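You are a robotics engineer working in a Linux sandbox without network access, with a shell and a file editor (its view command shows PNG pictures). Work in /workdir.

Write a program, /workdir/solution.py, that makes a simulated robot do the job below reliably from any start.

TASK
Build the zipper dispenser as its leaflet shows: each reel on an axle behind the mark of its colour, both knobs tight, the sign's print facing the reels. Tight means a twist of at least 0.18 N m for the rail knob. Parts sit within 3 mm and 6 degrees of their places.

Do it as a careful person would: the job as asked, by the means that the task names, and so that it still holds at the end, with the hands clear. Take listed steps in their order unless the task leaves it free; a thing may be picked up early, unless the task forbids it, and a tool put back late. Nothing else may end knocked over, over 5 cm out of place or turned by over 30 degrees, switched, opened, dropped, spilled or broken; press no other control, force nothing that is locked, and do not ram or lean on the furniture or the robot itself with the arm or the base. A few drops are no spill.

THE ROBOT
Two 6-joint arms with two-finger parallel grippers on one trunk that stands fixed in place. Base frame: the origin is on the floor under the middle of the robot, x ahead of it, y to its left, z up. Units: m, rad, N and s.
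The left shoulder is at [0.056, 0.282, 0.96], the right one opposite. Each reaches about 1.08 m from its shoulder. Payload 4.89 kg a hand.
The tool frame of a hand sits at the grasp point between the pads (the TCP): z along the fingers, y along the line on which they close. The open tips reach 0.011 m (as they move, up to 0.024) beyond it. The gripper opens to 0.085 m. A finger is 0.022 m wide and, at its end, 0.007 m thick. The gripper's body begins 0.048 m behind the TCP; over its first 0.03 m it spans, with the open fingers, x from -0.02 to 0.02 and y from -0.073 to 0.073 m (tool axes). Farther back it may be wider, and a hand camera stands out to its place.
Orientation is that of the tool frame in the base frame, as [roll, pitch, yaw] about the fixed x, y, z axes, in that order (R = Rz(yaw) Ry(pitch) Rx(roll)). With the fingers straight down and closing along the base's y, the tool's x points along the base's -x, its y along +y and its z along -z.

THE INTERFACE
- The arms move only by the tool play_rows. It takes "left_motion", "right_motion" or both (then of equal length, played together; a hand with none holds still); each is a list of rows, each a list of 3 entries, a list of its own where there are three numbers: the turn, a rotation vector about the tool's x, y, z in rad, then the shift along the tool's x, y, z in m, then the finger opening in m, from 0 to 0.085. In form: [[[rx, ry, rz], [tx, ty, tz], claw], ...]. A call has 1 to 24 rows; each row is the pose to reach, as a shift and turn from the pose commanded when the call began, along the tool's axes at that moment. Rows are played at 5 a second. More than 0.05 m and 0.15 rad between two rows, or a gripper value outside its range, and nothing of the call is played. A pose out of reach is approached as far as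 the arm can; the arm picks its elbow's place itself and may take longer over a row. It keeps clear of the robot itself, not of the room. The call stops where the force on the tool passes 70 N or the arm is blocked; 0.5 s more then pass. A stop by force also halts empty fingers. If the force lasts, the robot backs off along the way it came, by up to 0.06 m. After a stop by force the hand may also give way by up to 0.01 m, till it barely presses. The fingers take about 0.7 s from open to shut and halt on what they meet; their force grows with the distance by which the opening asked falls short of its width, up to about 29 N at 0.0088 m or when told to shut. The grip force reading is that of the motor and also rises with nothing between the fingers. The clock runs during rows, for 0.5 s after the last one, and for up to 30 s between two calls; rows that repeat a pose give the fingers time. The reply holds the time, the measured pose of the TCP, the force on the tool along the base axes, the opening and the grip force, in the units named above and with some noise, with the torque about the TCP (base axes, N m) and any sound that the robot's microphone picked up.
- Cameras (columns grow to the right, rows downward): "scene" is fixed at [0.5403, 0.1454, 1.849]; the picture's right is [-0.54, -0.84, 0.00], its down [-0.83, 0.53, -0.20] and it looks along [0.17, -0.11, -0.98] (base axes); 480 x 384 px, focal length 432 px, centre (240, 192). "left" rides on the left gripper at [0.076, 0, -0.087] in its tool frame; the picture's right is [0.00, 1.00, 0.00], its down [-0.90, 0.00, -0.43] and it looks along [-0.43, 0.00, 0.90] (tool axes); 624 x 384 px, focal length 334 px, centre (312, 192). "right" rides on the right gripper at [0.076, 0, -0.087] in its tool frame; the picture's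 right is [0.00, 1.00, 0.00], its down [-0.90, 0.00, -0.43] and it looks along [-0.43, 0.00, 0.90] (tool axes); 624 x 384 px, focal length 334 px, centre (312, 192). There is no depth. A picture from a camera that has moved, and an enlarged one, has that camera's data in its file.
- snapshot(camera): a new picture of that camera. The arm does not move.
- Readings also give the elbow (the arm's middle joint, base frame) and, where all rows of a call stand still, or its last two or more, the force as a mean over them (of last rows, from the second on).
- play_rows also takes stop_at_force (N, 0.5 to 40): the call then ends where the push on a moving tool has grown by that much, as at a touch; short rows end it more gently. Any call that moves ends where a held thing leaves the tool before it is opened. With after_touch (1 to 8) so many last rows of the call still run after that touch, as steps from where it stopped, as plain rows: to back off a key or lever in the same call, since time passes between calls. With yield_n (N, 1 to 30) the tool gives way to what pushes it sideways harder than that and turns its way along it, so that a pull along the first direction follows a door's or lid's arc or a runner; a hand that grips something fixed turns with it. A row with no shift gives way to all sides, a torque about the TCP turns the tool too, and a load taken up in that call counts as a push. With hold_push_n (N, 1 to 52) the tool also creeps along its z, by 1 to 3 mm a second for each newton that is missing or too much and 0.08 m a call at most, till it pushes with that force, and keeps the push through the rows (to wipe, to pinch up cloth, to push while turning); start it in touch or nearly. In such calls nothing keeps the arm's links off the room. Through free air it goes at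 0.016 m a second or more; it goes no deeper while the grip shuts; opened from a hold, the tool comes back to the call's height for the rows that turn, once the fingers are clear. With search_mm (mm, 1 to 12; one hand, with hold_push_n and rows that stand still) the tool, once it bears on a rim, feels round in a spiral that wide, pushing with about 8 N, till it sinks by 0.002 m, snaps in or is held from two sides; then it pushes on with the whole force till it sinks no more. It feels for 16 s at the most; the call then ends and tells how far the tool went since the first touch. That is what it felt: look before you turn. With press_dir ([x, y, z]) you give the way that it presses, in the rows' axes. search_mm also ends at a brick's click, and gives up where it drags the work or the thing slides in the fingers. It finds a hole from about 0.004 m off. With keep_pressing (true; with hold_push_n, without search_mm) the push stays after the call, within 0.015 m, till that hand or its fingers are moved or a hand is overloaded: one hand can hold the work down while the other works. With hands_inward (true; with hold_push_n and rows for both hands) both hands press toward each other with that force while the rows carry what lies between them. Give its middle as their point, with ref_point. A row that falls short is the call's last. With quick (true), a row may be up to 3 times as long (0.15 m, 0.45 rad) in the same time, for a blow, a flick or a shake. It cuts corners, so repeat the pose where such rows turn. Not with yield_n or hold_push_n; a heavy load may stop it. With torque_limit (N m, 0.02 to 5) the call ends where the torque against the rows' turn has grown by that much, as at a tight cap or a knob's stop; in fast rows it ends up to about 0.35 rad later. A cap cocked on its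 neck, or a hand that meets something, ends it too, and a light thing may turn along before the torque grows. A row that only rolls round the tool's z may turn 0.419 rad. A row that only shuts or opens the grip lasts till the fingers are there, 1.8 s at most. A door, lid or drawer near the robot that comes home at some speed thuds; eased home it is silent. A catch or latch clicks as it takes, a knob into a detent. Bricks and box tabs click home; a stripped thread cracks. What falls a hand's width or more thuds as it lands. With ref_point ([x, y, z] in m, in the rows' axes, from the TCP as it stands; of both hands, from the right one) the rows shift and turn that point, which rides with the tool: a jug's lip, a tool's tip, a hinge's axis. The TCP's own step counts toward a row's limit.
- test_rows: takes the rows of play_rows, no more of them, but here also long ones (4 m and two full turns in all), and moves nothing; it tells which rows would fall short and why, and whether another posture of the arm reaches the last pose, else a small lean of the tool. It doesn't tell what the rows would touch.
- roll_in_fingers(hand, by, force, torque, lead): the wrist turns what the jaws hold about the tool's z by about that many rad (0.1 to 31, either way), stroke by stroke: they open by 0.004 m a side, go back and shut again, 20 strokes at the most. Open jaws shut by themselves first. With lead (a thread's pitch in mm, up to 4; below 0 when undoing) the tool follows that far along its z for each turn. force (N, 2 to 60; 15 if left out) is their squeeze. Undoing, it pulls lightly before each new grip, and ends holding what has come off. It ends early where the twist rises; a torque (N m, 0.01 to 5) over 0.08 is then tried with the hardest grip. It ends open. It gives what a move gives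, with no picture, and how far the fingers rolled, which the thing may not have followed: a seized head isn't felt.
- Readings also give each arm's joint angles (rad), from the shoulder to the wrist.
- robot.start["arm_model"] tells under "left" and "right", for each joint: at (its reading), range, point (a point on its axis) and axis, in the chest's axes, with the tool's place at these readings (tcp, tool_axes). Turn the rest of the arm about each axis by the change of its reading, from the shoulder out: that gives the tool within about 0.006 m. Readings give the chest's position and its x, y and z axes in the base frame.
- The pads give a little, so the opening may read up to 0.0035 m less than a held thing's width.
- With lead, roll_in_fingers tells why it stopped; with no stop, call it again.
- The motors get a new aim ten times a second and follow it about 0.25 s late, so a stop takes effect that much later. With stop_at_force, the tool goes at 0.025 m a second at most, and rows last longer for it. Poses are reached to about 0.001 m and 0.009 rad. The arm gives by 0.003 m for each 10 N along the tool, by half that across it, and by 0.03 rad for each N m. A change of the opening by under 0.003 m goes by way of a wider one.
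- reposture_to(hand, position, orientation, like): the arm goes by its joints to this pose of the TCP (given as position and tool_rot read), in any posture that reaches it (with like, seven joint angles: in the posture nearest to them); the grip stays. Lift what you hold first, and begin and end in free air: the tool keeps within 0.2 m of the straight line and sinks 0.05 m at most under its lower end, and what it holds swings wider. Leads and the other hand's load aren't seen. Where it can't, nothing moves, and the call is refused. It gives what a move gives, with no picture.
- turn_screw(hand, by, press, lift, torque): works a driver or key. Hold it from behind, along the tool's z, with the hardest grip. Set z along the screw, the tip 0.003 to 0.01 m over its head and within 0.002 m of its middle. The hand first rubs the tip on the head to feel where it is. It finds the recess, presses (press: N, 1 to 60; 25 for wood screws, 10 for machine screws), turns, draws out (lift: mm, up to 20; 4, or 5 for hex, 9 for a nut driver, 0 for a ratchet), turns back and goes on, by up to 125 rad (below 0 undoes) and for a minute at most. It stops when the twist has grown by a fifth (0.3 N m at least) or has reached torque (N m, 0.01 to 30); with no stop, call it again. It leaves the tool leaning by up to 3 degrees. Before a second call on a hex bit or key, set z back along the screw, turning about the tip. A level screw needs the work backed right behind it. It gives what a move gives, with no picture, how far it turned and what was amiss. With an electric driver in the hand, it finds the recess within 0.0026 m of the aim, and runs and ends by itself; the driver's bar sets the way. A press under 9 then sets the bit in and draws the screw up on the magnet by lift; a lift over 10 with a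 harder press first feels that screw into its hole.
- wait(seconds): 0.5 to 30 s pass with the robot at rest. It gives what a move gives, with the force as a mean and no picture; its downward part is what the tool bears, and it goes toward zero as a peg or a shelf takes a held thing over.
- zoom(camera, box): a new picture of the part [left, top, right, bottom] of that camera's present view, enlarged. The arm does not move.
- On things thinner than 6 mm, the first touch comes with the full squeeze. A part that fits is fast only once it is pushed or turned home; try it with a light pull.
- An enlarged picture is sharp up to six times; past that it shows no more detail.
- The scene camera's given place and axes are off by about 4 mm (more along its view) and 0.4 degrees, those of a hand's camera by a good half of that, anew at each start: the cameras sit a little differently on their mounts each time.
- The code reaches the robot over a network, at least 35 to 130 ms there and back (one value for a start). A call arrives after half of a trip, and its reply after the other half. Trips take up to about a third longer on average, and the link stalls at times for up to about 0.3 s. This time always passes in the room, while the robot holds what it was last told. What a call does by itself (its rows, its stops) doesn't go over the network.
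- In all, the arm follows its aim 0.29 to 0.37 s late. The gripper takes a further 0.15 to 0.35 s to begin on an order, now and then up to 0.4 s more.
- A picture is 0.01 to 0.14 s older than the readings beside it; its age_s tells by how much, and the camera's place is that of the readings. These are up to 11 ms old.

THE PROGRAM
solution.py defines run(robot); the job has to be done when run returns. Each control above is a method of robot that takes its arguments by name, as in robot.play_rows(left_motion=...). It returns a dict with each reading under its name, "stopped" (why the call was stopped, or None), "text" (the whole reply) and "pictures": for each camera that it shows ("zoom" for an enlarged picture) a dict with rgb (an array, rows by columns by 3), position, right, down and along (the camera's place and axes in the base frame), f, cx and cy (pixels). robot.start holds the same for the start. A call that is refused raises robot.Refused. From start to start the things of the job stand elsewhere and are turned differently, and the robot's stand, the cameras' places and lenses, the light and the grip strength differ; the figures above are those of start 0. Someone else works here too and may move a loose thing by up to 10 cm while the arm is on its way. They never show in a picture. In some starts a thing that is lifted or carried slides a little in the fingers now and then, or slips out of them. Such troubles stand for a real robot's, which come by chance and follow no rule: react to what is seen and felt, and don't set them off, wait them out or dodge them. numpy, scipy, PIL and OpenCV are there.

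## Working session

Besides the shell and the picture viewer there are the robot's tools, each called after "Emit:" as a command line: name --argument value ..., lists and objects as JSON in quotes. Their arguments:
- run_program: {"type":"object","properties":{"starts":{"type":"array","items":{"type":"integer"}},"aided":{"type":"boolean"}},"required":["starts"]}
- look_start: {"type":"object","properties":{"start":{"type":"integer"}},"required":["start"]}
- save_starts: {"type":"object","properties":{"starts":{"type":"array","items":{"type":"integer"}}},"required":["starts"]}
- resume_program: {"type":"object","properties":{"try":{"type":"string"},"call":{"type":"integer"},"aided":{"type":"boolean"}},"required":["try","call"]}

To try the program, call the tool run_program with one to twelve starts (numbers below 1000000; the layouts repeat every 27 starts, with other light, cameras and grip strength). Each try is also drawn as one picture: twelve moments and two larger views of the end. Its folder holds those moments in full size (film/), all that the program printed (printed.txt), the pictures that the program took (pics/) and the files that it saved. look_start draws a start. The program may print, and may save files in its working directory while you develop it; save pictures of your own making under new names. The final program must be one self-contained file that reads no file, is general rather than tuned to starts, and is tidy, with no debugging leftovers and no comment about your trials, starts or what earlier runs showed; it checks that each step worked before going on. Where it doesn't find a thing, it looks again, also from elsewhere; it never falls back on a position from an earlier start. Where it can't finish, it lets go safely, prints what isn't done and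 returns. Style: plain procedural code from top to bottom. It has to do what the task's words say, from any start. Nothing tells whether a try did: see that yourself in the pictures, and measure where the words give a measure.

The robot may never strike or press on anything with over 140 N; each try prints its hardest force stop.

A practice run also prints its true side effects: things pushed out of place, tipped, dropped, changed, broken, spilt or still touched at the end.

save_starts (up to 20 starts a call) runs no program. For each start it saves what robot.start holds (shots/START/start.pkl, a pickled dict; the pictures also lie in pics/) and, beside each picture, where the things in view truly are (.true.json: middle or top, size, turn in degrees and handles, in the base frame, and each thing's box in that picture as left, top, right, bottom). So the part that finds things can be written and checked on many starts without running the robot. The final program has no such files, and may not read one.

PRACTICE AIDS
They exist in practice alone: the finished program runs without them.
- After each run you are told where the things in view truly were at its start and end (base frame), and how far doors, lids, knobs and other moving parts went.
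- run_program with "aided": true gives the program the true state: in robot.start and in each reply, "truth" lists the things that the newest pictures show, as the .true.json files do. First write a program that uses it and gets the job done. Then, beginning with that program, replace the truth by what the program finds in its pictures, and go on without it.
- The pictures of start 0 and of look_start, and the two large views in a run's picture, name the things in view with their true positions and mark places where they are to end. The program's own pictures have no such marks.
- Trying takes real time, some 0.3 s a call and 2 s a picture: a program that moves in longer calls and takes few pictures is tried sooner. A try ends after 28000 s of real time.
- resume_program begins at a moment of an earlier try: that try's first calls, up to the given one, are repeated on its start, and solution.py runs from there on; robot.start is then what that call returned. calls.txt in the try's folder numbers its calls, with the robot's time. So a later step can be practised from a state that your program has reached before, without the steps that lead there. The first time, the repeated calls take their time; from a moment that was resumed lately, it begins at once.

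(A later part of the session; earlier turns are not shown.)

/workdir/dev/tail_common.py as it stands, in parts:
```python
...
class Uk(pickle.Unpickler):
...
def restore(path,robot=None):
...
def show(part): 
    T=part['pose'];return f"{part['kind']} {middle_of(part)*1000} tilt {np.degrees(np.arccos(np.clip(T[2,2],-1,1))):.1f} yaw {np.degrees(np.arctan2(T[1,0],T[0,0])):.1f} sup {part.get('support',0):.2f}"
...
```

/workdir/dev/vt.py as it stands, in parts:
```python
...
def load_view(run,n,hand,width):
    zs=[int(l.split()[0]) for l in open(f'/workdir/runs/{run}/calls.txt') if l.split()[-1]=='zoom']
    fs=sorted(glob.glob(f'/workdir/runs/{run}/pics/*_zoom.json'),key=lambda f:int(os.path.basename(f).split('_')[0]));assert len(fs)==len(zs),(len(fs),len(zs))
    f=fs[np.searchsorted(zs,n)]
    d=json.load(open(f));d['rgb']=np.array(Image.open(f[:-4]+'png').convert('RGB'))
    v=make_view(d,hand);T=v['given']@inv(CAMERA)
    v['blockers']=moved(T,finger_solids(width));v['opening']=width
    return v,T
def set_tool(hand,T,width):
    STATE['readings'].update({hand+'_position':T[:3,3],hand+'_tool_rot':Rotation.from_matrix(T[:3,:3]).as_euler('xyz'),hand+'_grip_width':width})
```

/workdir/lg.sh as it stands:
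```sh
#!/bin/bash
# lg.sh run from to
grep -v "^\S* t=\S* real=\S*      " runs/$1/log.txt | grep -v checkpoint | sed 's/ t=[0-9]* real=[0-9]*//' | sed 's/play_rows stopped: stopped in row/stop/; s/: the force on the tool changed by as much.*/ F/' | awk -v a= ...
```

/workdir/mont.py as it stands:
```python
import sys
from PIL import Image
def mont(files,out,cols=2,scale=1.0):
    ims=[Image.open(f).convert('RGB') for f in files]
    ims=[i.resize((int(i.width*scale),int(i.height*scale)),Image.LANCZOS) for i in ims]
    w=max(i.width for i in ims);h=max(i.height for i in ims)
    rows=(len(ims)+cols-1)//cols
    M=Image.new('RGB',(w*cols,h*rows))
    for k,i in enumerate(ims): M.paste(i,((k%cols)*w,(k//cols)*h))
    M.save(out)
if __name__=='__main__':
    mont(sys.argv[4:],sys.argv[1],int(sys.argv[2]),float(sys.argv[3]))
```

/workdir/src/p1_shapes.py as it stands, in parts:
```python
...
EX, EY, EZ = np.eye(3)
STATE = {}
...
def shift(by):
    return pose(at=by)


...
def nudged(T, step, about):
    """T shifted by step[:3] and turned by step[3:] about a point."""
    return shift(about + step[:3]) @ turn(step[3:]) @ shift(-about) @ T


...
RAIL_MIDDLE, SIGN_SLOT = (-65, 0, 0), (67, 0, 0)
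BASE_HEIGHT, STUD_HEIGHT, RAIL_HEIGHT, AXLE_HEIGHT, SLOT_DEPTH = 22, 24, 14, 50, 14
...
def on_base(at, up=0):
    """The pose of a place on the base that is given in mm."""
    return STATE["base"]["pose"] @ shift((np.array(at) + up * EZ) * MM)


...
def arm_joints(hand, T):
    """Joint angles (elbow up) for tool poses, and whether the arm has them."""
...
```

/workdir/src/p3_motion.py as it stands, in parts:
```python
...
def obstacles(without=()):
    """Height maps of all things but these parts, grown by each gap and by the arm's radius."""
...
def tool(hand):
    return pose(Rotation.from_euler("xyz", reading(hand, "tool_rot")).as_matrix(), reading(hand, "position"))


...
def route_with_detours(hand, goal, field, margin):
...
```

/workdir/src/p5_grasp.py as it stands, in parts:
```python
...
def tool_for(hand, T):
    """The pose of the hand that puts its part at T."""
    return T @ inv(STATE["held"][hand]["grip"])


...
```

```bash
cd /workdir && R=runs/018_start1; python3 mont.py /tmp/a.png 3 1 $R/o0505*.jpg $R/o0510*.jpg $R/o0512*.jpg $R/o0515*.jpg $R/o0518*.jpg $R/o0876*.jpg $R/o0881*.jpg $R/o0884*.jpg $R/o0886*.jpg; sed -n 878,892p $R/calls.txt | cut -c1-200; grep -n "^\[88[5-9]" $R/log.txt | cut -c1-250
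```

```text
878 2127.6 s play_rows
879 2129.6 s play_rows
880 2132.2 s play_rows
881 2132.4 s zoom
882 2138.4 s play_rows
883 2140.0 s play_rows
884 2140.1 s zoom
885 2143.8 s play_rows
886 2144.0 s zoom
887 2147.9 s play_rows
888 2150.0 s play_rows
889 2152.3 s play_rows
890 2153.5 s play_rows
891 2158.9 s play_rows
892 2160.8 s play_rows
311:[886 t=2144 real=3204]  fingers check_grip sign sup 0.76 w 5.0 moved [-0.6 -0.1  2.5] [ 0.1 -1.5  0.2] off square 8.5 cpu 0
312:[887 t=2148 real=3217] TROUBLE the sign isn't in the fingers
313:[887 t=2148 real=3217] ===== clear_hands ()
314:[887 t=2148 real=3217] checkpoint clear_hands
315:[887 t=2148 real=3217] TROUBLE the sign isn't in the fingers
316:[888 t=2150 real=3225]     play_rows stopped: stopped in row 7 (right hand): the force on the tool changed by as much as was asked; the commanded pose now l
```

View /tmp/a.png

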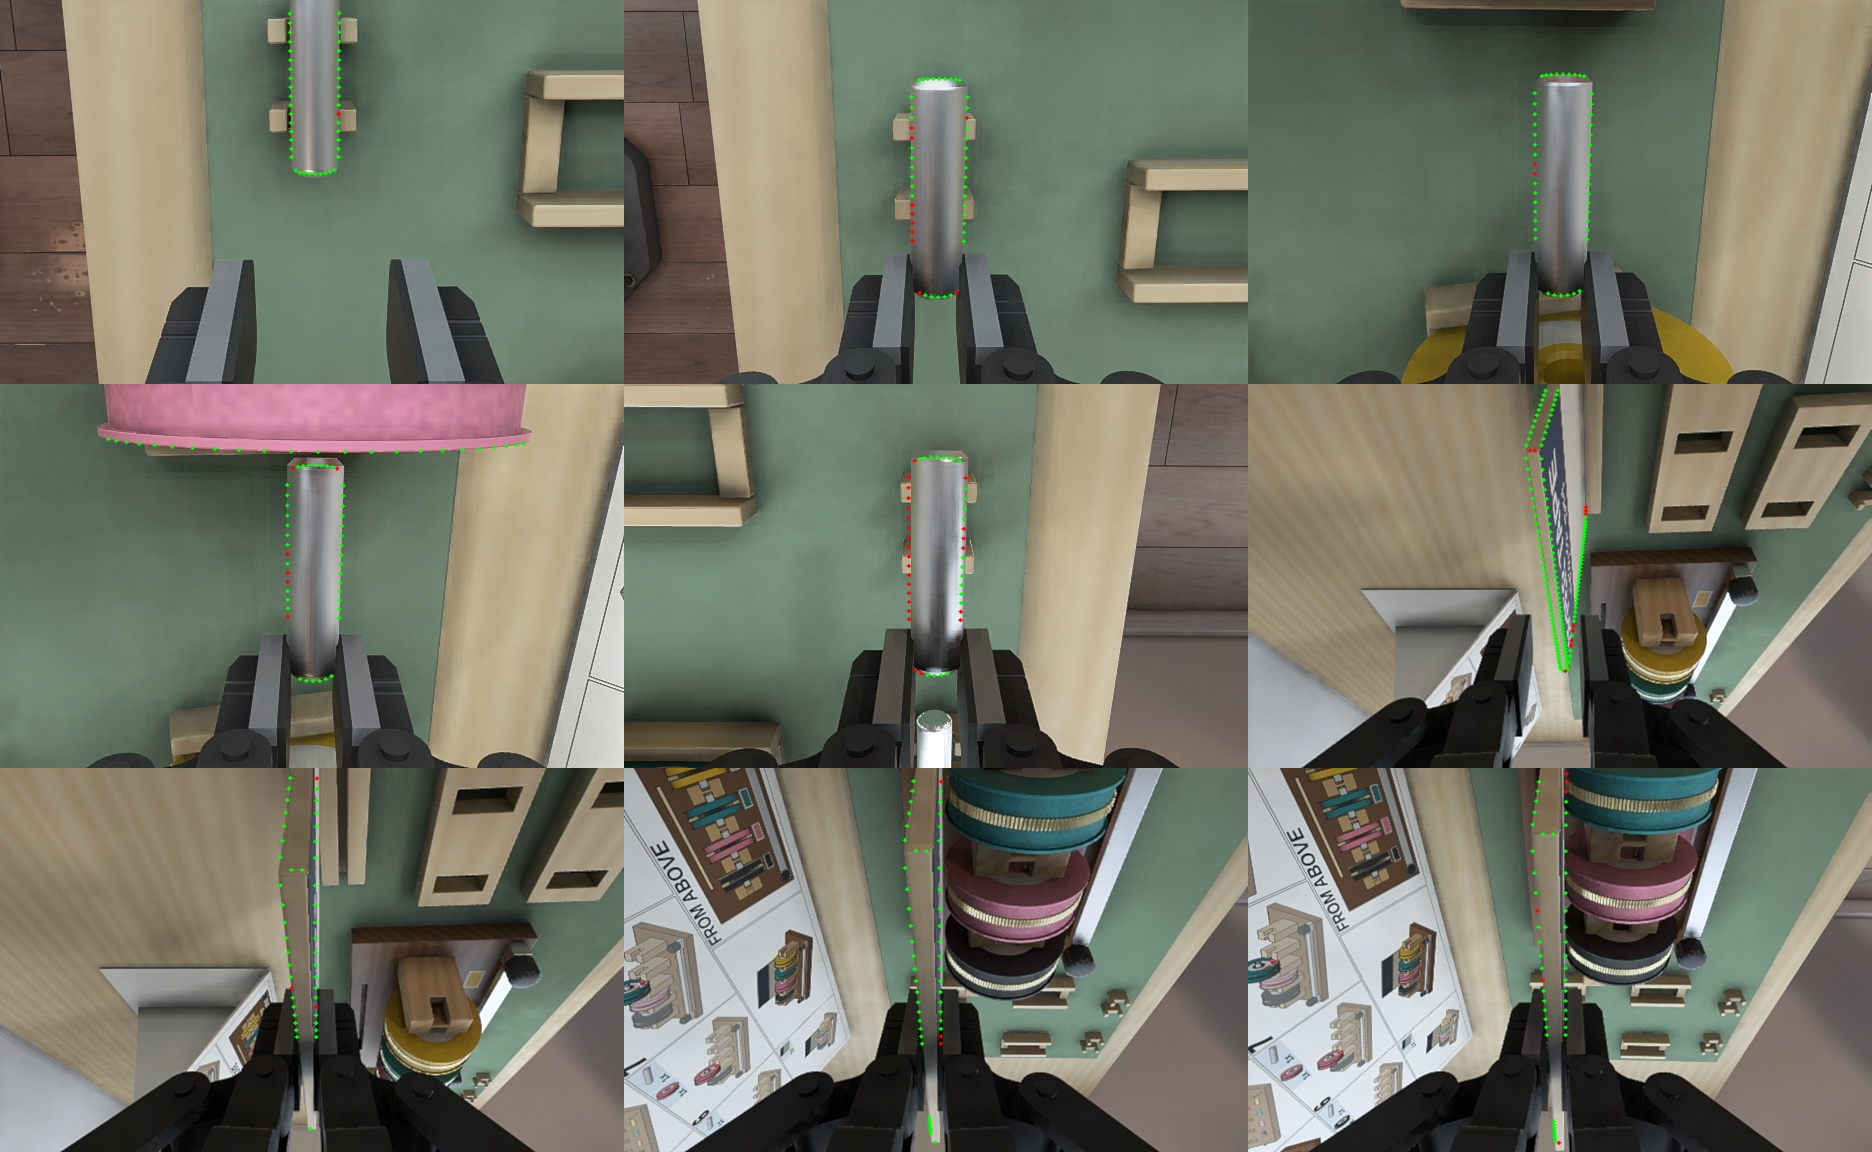

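```bash
cd /workdir && cat > /tmp/r2.py <<'E'
exec(open('/workdir/dev/vt.py').read())
restore('/workdir/runs/018_start1/ck_887_clear_hands.pkl')
print(STATE['readings']['text'][:1500]);print(show(STATE['held']['right']), STATE['claw'])
Uk.memo_.clear()
restore('/workdir/runs/018_start4/ck_490_clear_hands.pkl')
print(STATE['readings']['text'][:1500])
E
python3 /tmp/r2.py;  ./lg.sh 018_start4 303 330; ./lg.sh 018_start4 476 495; ./lg.sh 018_start4 648 665;  ./lg.sh 018_start4 863 890
```

```text
t: 2147.9
left_position: [0.3977, 0.3001, 1.1195]
left_tool_rot: [-3.136, 0.005, 3.14]
left_ft_force: [-0.3, 0.3, -0.1]
left_moment: [0.0, 0.0, 0.0]
left_grip_width: 0.0397
left_finger_force: 0.0
left_joint angles: [-0.047, -0.387, 0.0, 1.939, 1.555, 1.564, -0.049]
left_elbow: [-0.1007, 0.4055, 1.3503]
right_position: [0.882, -0.0223, 0.9614]
right_tool_rot: [3.1, 0.293, -1.581]
right_ft_force: [-9.2, 0.9, 4.0]
right_moment: [-0.04, 1.25, -0.03]
right_grip_width: 0.0162
right_finger_force: 35.7
right_joint angles: [0.225, 1.269, 0.0, 0.035, 1.332, 1.276, -1.337]
right_elbow: [0.4557, -0.322, 1.0879]
right hand out of reach, approached as far as the arm can: row 14 (row 14: joint 3 at its end (1 is at the shoulder); short by 0.02 m and 0.0 rad)
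right joints allow a turn about the tool's z of: [4.363, -1.571]
chest position: [-0.0003, 0.0, 0.9601]
chest axes: [[1.0, 0.0, 0.0004], [0.0, 1.0, 0.0], [-0.0004, 0.0, 1.0]]
sign [879.3 -26.7 892.1] tilt 5.3 yaw -0.2 sup 0.82 {'left': np.float64(0.039), 'right': 0}
t: 919.1
left_position: [0.4018, 0.3003, 1.1203]
left_tool_rot: [3.14, -0.003, 3.14]
left_ft_force: [0.0, 0.3, 0.2]
left_moment: [-0.01, 0.0, 0.0]
left_grip_width: 0.0
left_finger_force: 28.0
left_joint angles: [-0.04, -0.372, 0.0, 1.925, 1.55, 1.573, -0.044]
left_elbow: [-0.094, 0.4085, 1.3554]
right_position: [0.7224, -0.5015, 0.7982]
right_tool_rot: [3.136, 0.164, 2.098]
right_ft_force: [1.2, -0.1, 0.6]
right_moment: [0.02, 0.0, -0.02]
right_grip_width: 0.0
right_finger_force: 26.9
right_joint angles: [-0.284, 0.637, 0.0, 1.719, 2.478, 1.681, 0.752]
right_elbow: [0.3061, -0.484, 1.3018]
right joints allow a turn about the tool's z of: [2.269, -3.665]
chest position: [-0.0, 0.0, 0.9599]
chest axes: [[1.0, 0.0, 0.0], [0.0, 1.0, 0.0], [0.0, 0.0, 1.0]]
stopped in row 9 (right hand): the held thing left the tool; the commanded pose is now the measured one
[303]  refit is_seated upright sup 0.68 moved [-0.2 -0.1 -0.1] [-0.2  0.1  1.1] l 0.91 [-0.6  0.2 -0.2] r 0.91 [ 0.7 -0.9  0.3]
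[303] ===== fit_upright ((11, -112, 0),)
[309] inspect True upright [ 948.1 -143.6  759.4] tilt 83.8 yaw 103.7 sup 0.80 cpu 0.8
[309]   plan_move cost inf cpu 20
[316] inspect False upright [ 799.4 -252.5  757.5] tilt 91.1 yaw -179.8 sup 0.46 cpu 5.8
[322] inspect False upright [ 715.1 -275.6  759.4] tilt 92.8 yaw -1.3 sup 0.45 cpu 6.3
[322] TROUBLE no such part is to be seen where it can be gripped
[322] ===== clear_hands ()
[476]  refit follow_base base sup 0.98 moved [ 0.2 -0.  -0.2] [ 0. -0.  0.]
[476]  refit is_seated upright sup 0.84 moved [ 0.3 -0.5  0.2] [-0.2  0.  -0. ]
[476]  refit is_seated upright sup 0.80 moved [ 0.1 -0.3  0.1] [ 0.   0.1 -0.2]
[476]  refit is_seated upright sup 0.89 moved [ 0.2 -0.1  0.1] [ 0.4  0.3 -0.2]
[476]  refit is_seated upright sup 0.83 moved [-0.3  0.3 -0.2] [ 0.4  0.2 -0.5]
[476] survey 72 cpu 98
[476] ===== fit_upright ((11, -112, 0),)
[480] inspect True upright [ 948.1 -143.6  759.3] tilt 83.8 yaw 103.7 sup 0.82 cpu 0.7
[480]   plan_move cost 5.25 cpu 8
[480] plan right cost 5.25 w 50 rest z pick [ 26.5   8.9 -96. ] z place [ 12.9 -22.4 -96.6] tcp in part [ 0.  20.7 28.4] to [ 709.3 -479.4  752.7] skew 5
[483]  refit take_hold upright sup 0.82 moved [-0.5  0.2  0.4] [-0.1 -0.1 -0.1]
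[486]  picked, width 50.2 force [ 1.1 -0.3  0. ]
[488]  fingers check_grip upright sup 0.71 w 50.2 moved [-2.   0.5  2.2] [ 0.3 -5.3  0.1] off square 5.6 cpu 0
[490]     stop 9 (right hand): the held thing left the tool; the commanded pose is now the measured one
[490] TROUBLE the right arm stopped on its way: stopped in row 9 (right hand): the held thing left the tool; the commanded pose is now the measured one
[490] ===== clear_hands ()
[490] TROUBLE the upright isn't in the fingers
[492]   let go right
[648]  refit follow_base base sup 0.98 moved [-0.1  0.   0. ] [ 0. -0. -0.]
[648]  refit is_seated upright sup 0.81 moved [ 0.3 -0.6  0.3] [-0.3  0.   0. ]
[648]  refit is_seated upright sup 0.84 moved [ 0.1 -0.2  0.2] [ 0.2  0.1 -0.2]
[648]  refit is_seated upright sup 0.83 moved [ 0.2 -0.2 -0. ] [ 0.4  0.2 -0.2]
[648]  refit is_seated upright sup 0.83 moved [-0.3  0.2 -0.1] [ 0.3  0.1 -0.5]
[648] survey 73 cpu 98
[648] ===== fit_upright ((11, -112, 0),)
[653] inspect True upright [ 710.7 -490.5  751.7] tilt 90.0 yaw 14.2 sup 0.90 cpu 0.7
[653]   plan_move cost 2.13 cpu 0
[653] plan right cost 2.13 w 50  z pick [-16.5  68.8 -70.7] z place [ -0.   70.7 -70.7] tcp in part [  0.  -15.2  31.2] to [ 814.  -139.6  771. ] skew 0
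[657]  refit take_hold upright sup 0.82 moved [ 1.  -0.8 -0.2] [-0.4  0.1 -0. ]
[660]  picked, width 50.3 force [-0.8  0.2  0.4]
[662]  fingers check_grip upright sup 0.77 w 50.3 moved [-0.3 -0.   0.3] [-0.2  0.7  0.1] off square 0.6 cpu 0
[863]  refit is_seated reel sup 0.87 moved [-1.4  1.1 -0.3] [-0.1 -0.1  0. ] l 0.91 [ 0.6 -0.5  0. ] r 0.87 [ 1.5 -0.6  0.3]
[863] ===== fit_reel ((-42, 28, 0),)
[868] inspect True reel [862.  317.5 792. ] tilt 89.9 yaw -0.0 sup 0.88 cpu 0.8
[873] inspect True axle [ 647.1 -241.9  766.9] tilt 89.9 yaw -0.0 sup 0.79 cpu 0.8
[873]   plan_move cost 1.02 cpu 0
[873] plan left cost 1.02 w 12  z pick [  0.  -17.5 -98.5] z place [ -0.   17.2 -98.5] tcp in part [  0.  -15.8  30.8] to [862.  317.5 792. ] skew 0
[878]  refit take_hold axle sup 0.83 moved [ 0.5 -0.8  0.4] [ 0.2 -0.   0.1]
[883]   let go left
[883] TROUBLE the fingers missed the axle
[883] ===== clear_hands ()
```

View /workdir/runs/018_start1/film.png

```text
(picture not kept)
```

```bash
cd /workdir && cat > /tmp/r2.py <<'E'
exec(open('/workdir/dev/vt.py').read())
restore('/workdir/runs/018_start1/ck_887_clear_hands.pkl')
hand='right';sign=STATE['held'][hand]
goal=on_base(SIGN_SLOT,-SLOT_DEPTH);side=1
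tipped = nudged(np.eye(4), np.array([0, 0, 0, -0.09 * side, 0, 0]), np.array([0, 0.08 * side, 0.008]))
entry = goal @ shift((0, -0.005 * side, 0.006)) @ tipped
way=0.014*EZ
T=tool_for(hand,shift(way+0.015*EZ)@entry)
print('target',T[:3,3],T[:3,2],arm_joints(hand,T))
print('now',tool(hand)[:3,3],arm_joints(hand,tool(hand)),'aim',STATE['aim'][hand][:3,3])
for n in (881,884,886):
    v,A=load_view('018_start1',n,hand,0.005);print(n,A[:3,3]*1000,A[:3,2],arm_joints(hand,A))
f=obstacles([sign])
set_tool(hand,A,0.005);STATE['aim'][hand]=A
for m in (0.01,0.004):
  p=route_with_detours(hand,T,f,m)
  print(None if p is None else np.c_[np.array(p)[:,:3,3]*1000,np.array(p)[:,:3,2],arm_joints(hand,np.array(p))[0]])
E
python3 /tmp/r2.py
```

```text
target [ 0.9 -0.   0.9] [-0.   0.3 -1. ] (array([ 0.2,  1.3,  0. ,  1.4,  1.3, -1.3]), np.False_)
now [ 0.9 -0.   1. ] (array([ 0.2,  1.3,  0.1,  1.3,  1.3, -1.3]), np.False_) aim [ 0.9 -0.   1. ]
881 [ 955.8 -302.8  928.9] [ 0.   0.4 -0.9] (array([-0.1,  1.1,  0.4,  1.5,  1.1, -1.7]), np.True_)
884 [906.8 -23.6 947.8] [ 0.   0.4 -0.9] (array([ 0.2,  1.3,  0. ,  1.4,  1.2, -1.4]), np.False_)
886 [897.2 -19.1 967.4] [ 0.   0.3 -1. ] (array([ 0.2,  1.3,  0. ,  1.4,  1.3, -1.3]), np.False_)
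[[ 890.4  -19.1  974.3    0.     0.3   -1.     0.2    1.2    0.2    1.5    1.3   -1.3]
 [ 876.8  -19.1  987.9    0.     0.3   -1.     0.2    1.1    0.4    1.5    1.3   -1.3]
 [ 857.2  -19.1 1007.4    0.     0.3   -1.     0.2    1.     0.5    1.6    1.3   -1.3]
 [ 837.7  -19.1 1026.9    0.     0.3   -1.     0.2    0.9    0.6    1.6    1.3   -1.3]
 [ 824.1  -19.1 1040.6    0.     0.3   -1.     0.2    0.9    0.6    1.6    1.3   -1.3]
 [ 817.2  -19.1 1047.4    0.     0.3   -1.     0.2    0.8    0.7    1.6    1.3   -1.3]
 [ 817.2  -19.1 1047.4    0.     0.3   -1.     0.2    0.8    0.7    1.6    1.3   -1.3]
 [ 838.4  -20.7 1023.    -0.     0.3   -1.     0.2    1.     0.5    1.5    1.3   -1.3]
 [ 838.4  -20.7 1023.    -0.     0.3   -1.     0.2    1.     0.5    1.5    1.3   -1.3]
 [ 845.2  -20.7 1016.2   -0.     0.3   -1.     0.2    1.     0.5    1.5    1.3   -1.3]
 [ 858.8  -20.7 1002.5   -0.     0.3   -1.     0.2    1.     0.4    1.5    1.3   -1.3]
 [ 878.4  -20.7  983.    -0.     0.3   -1.     0.2    1.2    0.2    1.4    1.3   -1.3]
 [ 897.9  -20.7  963.5   -0.     0.3   -1.     0.2    1.3    0.     1.4    1.3   -1.3]
 [ 911.5  -20.7  949.8   -0.     0.3   -1.     0.2    1.3    0.     1.4    1.3   -1.3]
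 [ 918.4  -20.7  943.    -0.     0.3   -1.     0.2    1.3    0.     1.4    1.3   -1.3]
 [ 918.4  -20.7  943.    -0.     0.3   -1.     0.2    1.3    0.     1.4    1.3   -1.3]]
[[ 891.6  -19.1  973.1    0.     0.3   -1.     0.2    1.2    0.2    1.5    1.3   -1.3]
 [ 880.3  -19.1  984.4    0.     0.3   -1.     0.2    1.1    0.3    1.5    1.3   -1.3]
 [ 864.2  -19.1 1000.5    0.     0.3   -1.     0.2    1.     0.4    1.6    1.3   -1.3]
 [ 852.9  -19.1 1011.8    0.     0.3   -1.     0.2    1.     0.5    1.6    1.3   -1.3]
 [ 847.2  -19.1 1017.4    0.     0.3   -1.     0.2    1.     0.5    1.6    1.3   -1.3]
 [ 847.2  -19.1 1017.4    0.     0.3   -1.     0.2    1.     0.5    1.6    1.3   -1.3]
 [ 838.4  -20.7 1023.    -0.     0.3   -1.     0.2    1.     0.5    1.5    1.3   -1.3]
 [ 838.4  -20.7 1023.    -0.     0.3   -1.     0.2    1.     0.5    1.5    1.3   -1.3]
 [ 845.2  -20.7 1016.2   -0.     0.3   -1.     0.2    1.     0.5    1.5    1.3   -1.3]
 [ 858.8  -20.7 1002.5   -0.     0.3   -1.     0.2    1.     0.4    1.5    1.3   -1.3]
 [ 878.4  -20.7  983.    -0.     0.3   -1.     0.2    1.2    0.2    1.4    1.3   -1.3]
 [ 897.9  -20.7  963.5   -0.     0.3   -1.     0.2    1.3    0.     1.4    1.3   -1.3]
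 [ 911.5  -20.7  949.8   -0.     0.3   -1.     0.2    1.3    0.     1.4    1.3   -1.3]
 [ 918.4  -20.7  943.    -0.     0.3   -1.     0.2    1.3    0.     1.4    1.3   -1.3]
 [ 918.4  -20.7  943.    -0.     0.3   -1.     0.2    1.3    0.     1.4    1.3   -1.3]]
```

```bash
cd /workdir && ./lg.sh 018_start5 427 490; echo; ./lg.sh 018_start5 637 740;echo; ./lg.sh 018_start5 885 925
```

```text
[427]  refit is_seated knob sup 0.64 moved [-1.1  0.5 -0.3] [ 0.  0. -0.] l 0.64 [ 0.2 -1.3 -0.2] r 0.70 [ 0.  -1.5 -0.3]
[427] ===== fit_reel ((-42, 84, 0),)
[432] inspect True reel [744.8 298.4 790.6] tilt 90.1 yaw 0.2 sup 0.74 cpu 1.0
[436] inspect True axle [652.9 408.8 767. ] tilt 89.6 yaw 0.9 sup 0.70 cpu 1.6
[436]   plan_move cost 0.97 cpu 0
[436] plan left cost 0.97 w 12  z pick [ -3.6  16.6 -98.5] z place [  0.1 -17.2 -98.5] tcp in part [  0.  -15.8  30.8] to [744.8 298.4 790.6] skew 0
[440]  refit take_hold axle sup 0.78 moved [-0.5  0.6 -0.3] [ 0.  -0.  -0.1]
[443]  picked, width 11.6 force [-0.7 -0.2  0.3]
[445]  fingers check_grip axle sup 0.72 w 11.6 moved [-0.7 -0.1  2. ] [-0.1  2.1  0.4] off square 1.9 cpu 0
[448]  fingers check_grip axle sup 0.78 w 11.6 moved [-2.9 -0.2  1.8] [-0. -4.  0.] off square 2.0 cpu 0
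[453]  fingers line_up axle sup 0.74 w 11.6 moved [ 0.2 -0.  -0.2] [-0.   1.5  0.2] off square 0.7 l 0.64 [-0.2  0.7 -0.1] r 0.83 [0.3 0.8 0.6] cpu 0
[456]     stop 12 (left hand) F
[456]   push left 31.3 [-0.3 -0.4 -0.5] [30.  0. 10.]
[460]  fingers line_up axle sup 0.72 w 11.6 moved [ 0.7 -0.3  0.3] [-0.  -1.5  0.1] off square 2.1 l 0.70 [0.1 0.3 0. ] r 0.82 [0.5 0.4 0.5] cpu 0
[463]     stop 12 (left hand) F
[463]   push left 31.2 [-0.5  0.8 -0.3] [ 30.  10. -10.]
[467]  fingers line_up axle sup 0.74 w 11.6 moved [ 0.8 -0.2  0.4] [-0.   1.1  0. ] off square 1.1 l 0.64 [-0.4  1.2 -0.1] r 0.86 [ 0.4 -0.   0.5] cpu 0
[470]     stop 12 (left hand) F
[470]   push left 30.5 [-0.3 -0.4 -0.8] [ 40.  10. -20.]
[474]  fingers line_up axle sup 0.77 w 11.6 moved [-0.8 -0.1 -0.1] [ 0.  -0.6 -0. ] off square 1.7 l 0.64 [-0.1 -0.3  0. ] r 0.85 [0.2 0.2 0.7] cpu 0
[477]     stop 13 (left hand) F
[477]   push left 29.4 [-0.3 -0.2 -1. ] [ 70. -30.  20.]
[478] TROUBLE the axle doesn't go in
[478] ===== clear_hands ()
[480]  fingers check_grip axle sup 0.68 w 11.6 moved [ 0.9 -0.  -2.2] [ 0.   0.9 -0.1] off square 0.8 cpu 0
[484]     stop 8 (left hand) F
[484]   push left -1.5 [ 0.1  0.1 -0.4] [-50. -20.  10.]
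[486]   let go left

[637]  refit is_seated knob sup 0.70 moved [ 0.1 -0.2 -0.7] [-0. -0. -0.] l 0.33 [0. 0. 0.] l 0.52 [-0.  -1.1 -0.3] l 0.75 [ 0.  -0.8 -1.3]
[637]  refit is_seated knob sup 0.72 moved [-0.7 -0.3 -1.7] [ 0. -0.  0.]
[637] survey 64 cpu 78
[637] ===== fit_reel ((-42, 84, 0),)
[642] inspect True reel [744.3 299.1 790.6] tilt 90.2 yaw 0.2 sup 0.73 cpu 0.6
[642]   axle_in None
[646] inspect True axle [652.4 318.7 766.8] tilt 90.2 yaw 0.6 sup 0.85 cpu 1.1
[646]   plan_move cost 1.76 cpu 0
[646] plan left cost 1.76 w 12  z pick [  4.6 -17.  -98.4] z place [  0.  -17.  -98.5] tcp in part [  0.  -15.8  30.8] to [744.3 299.1 790.6] skew 0
[650]  refit take_hold axle sup 0.77 moved [ 0.4 -0.9 -0.1] [-0.  -0.  -0.1]
[653]  picked, width 11.4 force [-0.4 -0.9  0. ]
[655]  fingers check_grip axle sup 0.72 w 11.4 moved [-1.9 -0.   1.9] [ 0.   5.7 -0.4] off square 5.6 cpu 0
[657]  fingers check_grip axle sup 0.79 w 11.4 moved [-0.7  0.1  0.8] [ 0.  -1.7 -0.3] off square 3.9 cpu 0
[662]  fingers line_up axle sup 0.79 w 11.4 moved [ 1.  -0.2 -0.1] [-0.  -1.5  0. ] off square 2.4 l 0.70 [-0.2  1.   0.1] r 0.84 [0.  1.2 0.7] cpu 0
[666]   push left 0.2 [ 0.2  0.3 -0.9] [ 10.  10. -30.]
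[668]   let go left
[674] inspect True reel [744.  298.9 789.7] tilt 90.1 yaw 0.2 sup 0.72 cpu 1.3
[674]   axle_in -0.0005387180718335882
[675]   pinch 63.07743614366718 64.0
[678]   pinch 45.0 49.099999999999994
[679]   pinch 63.07743614366718 63.2
[680]   plan_move cost 0.42 cpu 0
[680] plan left cost 0.42 w 26  z pick [  -0.     0.3 -100. ] z place [  -0.1    0.  -100. ] tcp in part [47.5 -0.   0. ] to [816.1 157.5 819.6] skew 0
[683]  refit take_hold reel sup 0.84 moved [ 0.2  0.1 -0.1] [ 0.   0.  -0.1]
[686]  picked, width 25.8 force [-0.4  0.3 -0.4]
[688]  fingers check_grip reel sup 0.72 w 25.8 moved [ 0.1 -0.4 -0.7] [-0.6 -0.1 -0. ] off square 0.4 cpu 0
[690]  fingers check_grip reel sup 0.72 w 25.8 moved [-3.9  0.1  5.9] [-0.   0.1  0.1] off square 0.5 cpu 0
[695]  fingers line_up reel sup 0.82 w 25.8 moved [ 3.8 -0.8 -5.2] [-0.  0.  0.] off square 0.5 l 0.80 [-0.2 -0.   0.4] r 0.57 [-0.1 -0.2  0. ] cpu 0
[698]     stop 22 (left hand) F
[698]   push left -0.7 [-0.1  0.4  1.6] [-10.  20. -20.]
[700]   let go left
[702]  refit is_seated reel sup 0.77 moved [-1.3  0.1 -0. ] [0.  0.1 0. ] l 0.86 [0.1 0.  0.2] r 0.84 [-0.   0.4 -0.5]
[702] ===== fit_reel ((-42, 28, 0),)
[707] inspect True reel [861.9 418.3 791.1] tilt 89.9 yaw 0.0 sup 0.86 cpu 0.7
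[711] inspect True axle [652.3 409.5 767.5] tilt 89.7 yaw 0.2 sup 0.80 cpu 0.6
[711]   plan_move cost 0.96 cpu 0
[711] plan left cost 0.96 w 12  z pick [ -0.   16.9 -98.6] z place [ -0.   17.3 -98.5] tcp in part [  0.  -15.8  30.8] to [861.9 418.3 791.1] skew 0
[715]  refit take_hold axle sup 0.67 moved [ 0.6 -1.  -0.6] [ 0.1 -0.  -0.2]
[718]  picked, width 11.6 force [-3.6 -0.4 -0.4]
[720]  fingers check_grip axle sup 0.59 w 11.6 moved [-0.4  0.1  0.4] [-0.  -0.7 -0.2] off square 0.8 cpu 0
[722]  fingers check_grip axle sup 0.58 w 11.7 moved [-2.4  0.1 -3.8] [-0.1 13.5  0.4] off square 12.9 cpu 0
[724]  fingers check_grip axle sup 0.48 w 11.7 moved [-1.8  0.4  0.3] [-0.1  2.3 -0.1] off square 15.2 cpu 0
[729]  fingers check_grip axle sup 0.85 w 11.7 moved [2.8 0.1 3.8] [ -0.1 -13.4  -0.2] off square 0.6 cpu 1
[730]     stop 10 (left hand): the force on the tool passed its limit at 75 N (the readings are from after the
[730] TROUBLE the left arm stopped on its way: stopped in row 10 (left hand): the force on the tool passed its limit at 75 N (the readings are from after the stop); the commanded pose is now
[730] ===== clear_hands ()
[735]  fingers check_grip axle sup 0.67 w 11.7 moved [ 0.7 -0.   0.2] [-0.   0.3 -0.1] off square 0.4 cpu 0
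[739]     stop 6 (left hand) F
[739]   push left -0.7 [0.7 0.  0.9] [10. 10. 10.]

[885]  refit follow_base base sup 0.67 moved [ 0.2 -0.  -0.1] [0. 0. 0.]
[885]  refit is_seated upright sup 0.72 moved [ 0.1 -0.6  0.4] [ 0.2  0.1 -0.2]
[885]  refit is_seated upright sup 0.75 moved [-0.1  0.1  1.4] [0.3 0.2 0.1]
[885]  refit is_seated upright sup 0.72 moved [-0.7  0.3  1.5] [ 0.3 -0.1 -0.3]
[885]  refit is_seated upright sup 0.73 moved [0.9 0.  1.6] [ 0.4 -0.   0.2]
[885]  refit is_seated upright sup 0.74 moved [ 0.5 -0.3  2.1] [ 0.1  0.1 -0.2]
[885]  refit is_seated rail sup 0.65 moved [-0.3  0.4  2. ] [0.8 1.2 0.2]
[885]  refit is_seated knob sup 0.68 moved [-0.3  0.5 -2. ] [-0.  0. -0.]
[885]  refit is_seated knob sup 0.69 moved [-0.9 -0.6 -2.3] [-0. -0.  0.]
[885]  refit is_seated reel sup 0.73 moved [-2.3 -0.7  0.1] [ 0.   0.1 -0. ]
[885] survey 66 cpu 76
[885] ===== fit_reel ((-42, 28, 0),)
[890] inspect True reel [862.9 418.1 791.4] tilt 90.1 yaw 0.2 sup 0.86 cpu 0.7
[890]   axle_in None
[897] inspect True axle [ 647.3 -142.9  766. ] tilt 90.2 yaw -0.1 sup 0.84 cpu 0.8
[897]   plan_move cost 0.95 cpu 0
[897] plan left cost 0.95 w 12  z pick [  0.2 -17.1 -98.5] z place [ -0.1  17.5 -98.5] tcp in part [  0.  -15.8  30.8] to [862.9 418.1 791.4] skew 0
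[902]  refit take_hold axle sup 0.80 moved [-0.2  0.6 -0.1] [-0.   0.   0.1]
[905]  picked, width 12.0 force [-2.4  0.  -0.8]
[907]  fingers check_grip axle sup 0.58 w 12.0 moved [ 0.3 -0.  -0.2] [ 0.  -0.3  0.2] off square 0.4 cpu 0
[911]  fingers check_grip axle sup 0.60 w 12.0 moved [-11.1   0.2   1.5] [ -0.1 -20.5  -0. ] off square 20.9 cpu 0
[913]  fingers check_grip axle sup 0.59 w 12.0 moved [9.7 0.  6. ] [-0.  -1.   0.1] off square 21.8 cpu 1
[915]  fingers check_grip axle sup 0.63 w 12.0 moved [ 0.3  0.1 -7.5] [ 0.  22.2 -0. ] off square 0.4 cpu 0
[915] TROUBLE the axle keeps slipping in the fingers
[915] ===== clear_hands ()
[918]  fingers check_grip axle sup 0.67 w 12.0 moved [ 0.  -0.2 -0.5] [ 0.  -0.1  0.1] off square 0.3 cpu 0
[921]     stop 21 (left hand) F
[921]   push left 7.6 [-0.9 -0.4 -0.5] [-10.  10. -30.]
[923]   let go left
```

```bash
cd /workdir && R=runs/018_start5; python3 mont.py /tmp/b.png 3 1 $R/o0720*.jpg $R/o0722*.jpg $R/o0724*.jpg $R/o0907*.jpg $R/o0911*.jpg $R/o0915*.jpg; python3 mont.py /tmp/c.png 1 1 $R/o0729*.jpg $R/o0453*.jpg  $R/o0474*.jpg; python3 mont.py /tmp/a.png 1 1 /tmp/b.png /tmp/c.png; cat mont.py
```

```text
import sys
from PIL import Image
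def mont(files,out,cols=2,scale=1.0):
    ims=[Image.open(f).convert('RGB') for f in files]
    ims=[i.resize((int(i.width*scale),int(i.height*scale)),Image.LANCZOS) for i in ims]
    w=max(i.width for i in ims);h=max(i.height for i in ims)
    rows=(len(ims)+cols-1)//cols
    M=Image.new('RGB',(w*cols,h*rows))
    for k,i in enumerate(ims): M.paste(i,((k%cols)*w,(k//cols)*h))
    M.save(out)
if __name__=='__main__':
    mont(sys.argv[4:],sys.argv[1],int(sys.argv[2]),float(sys.argv[3]))
```

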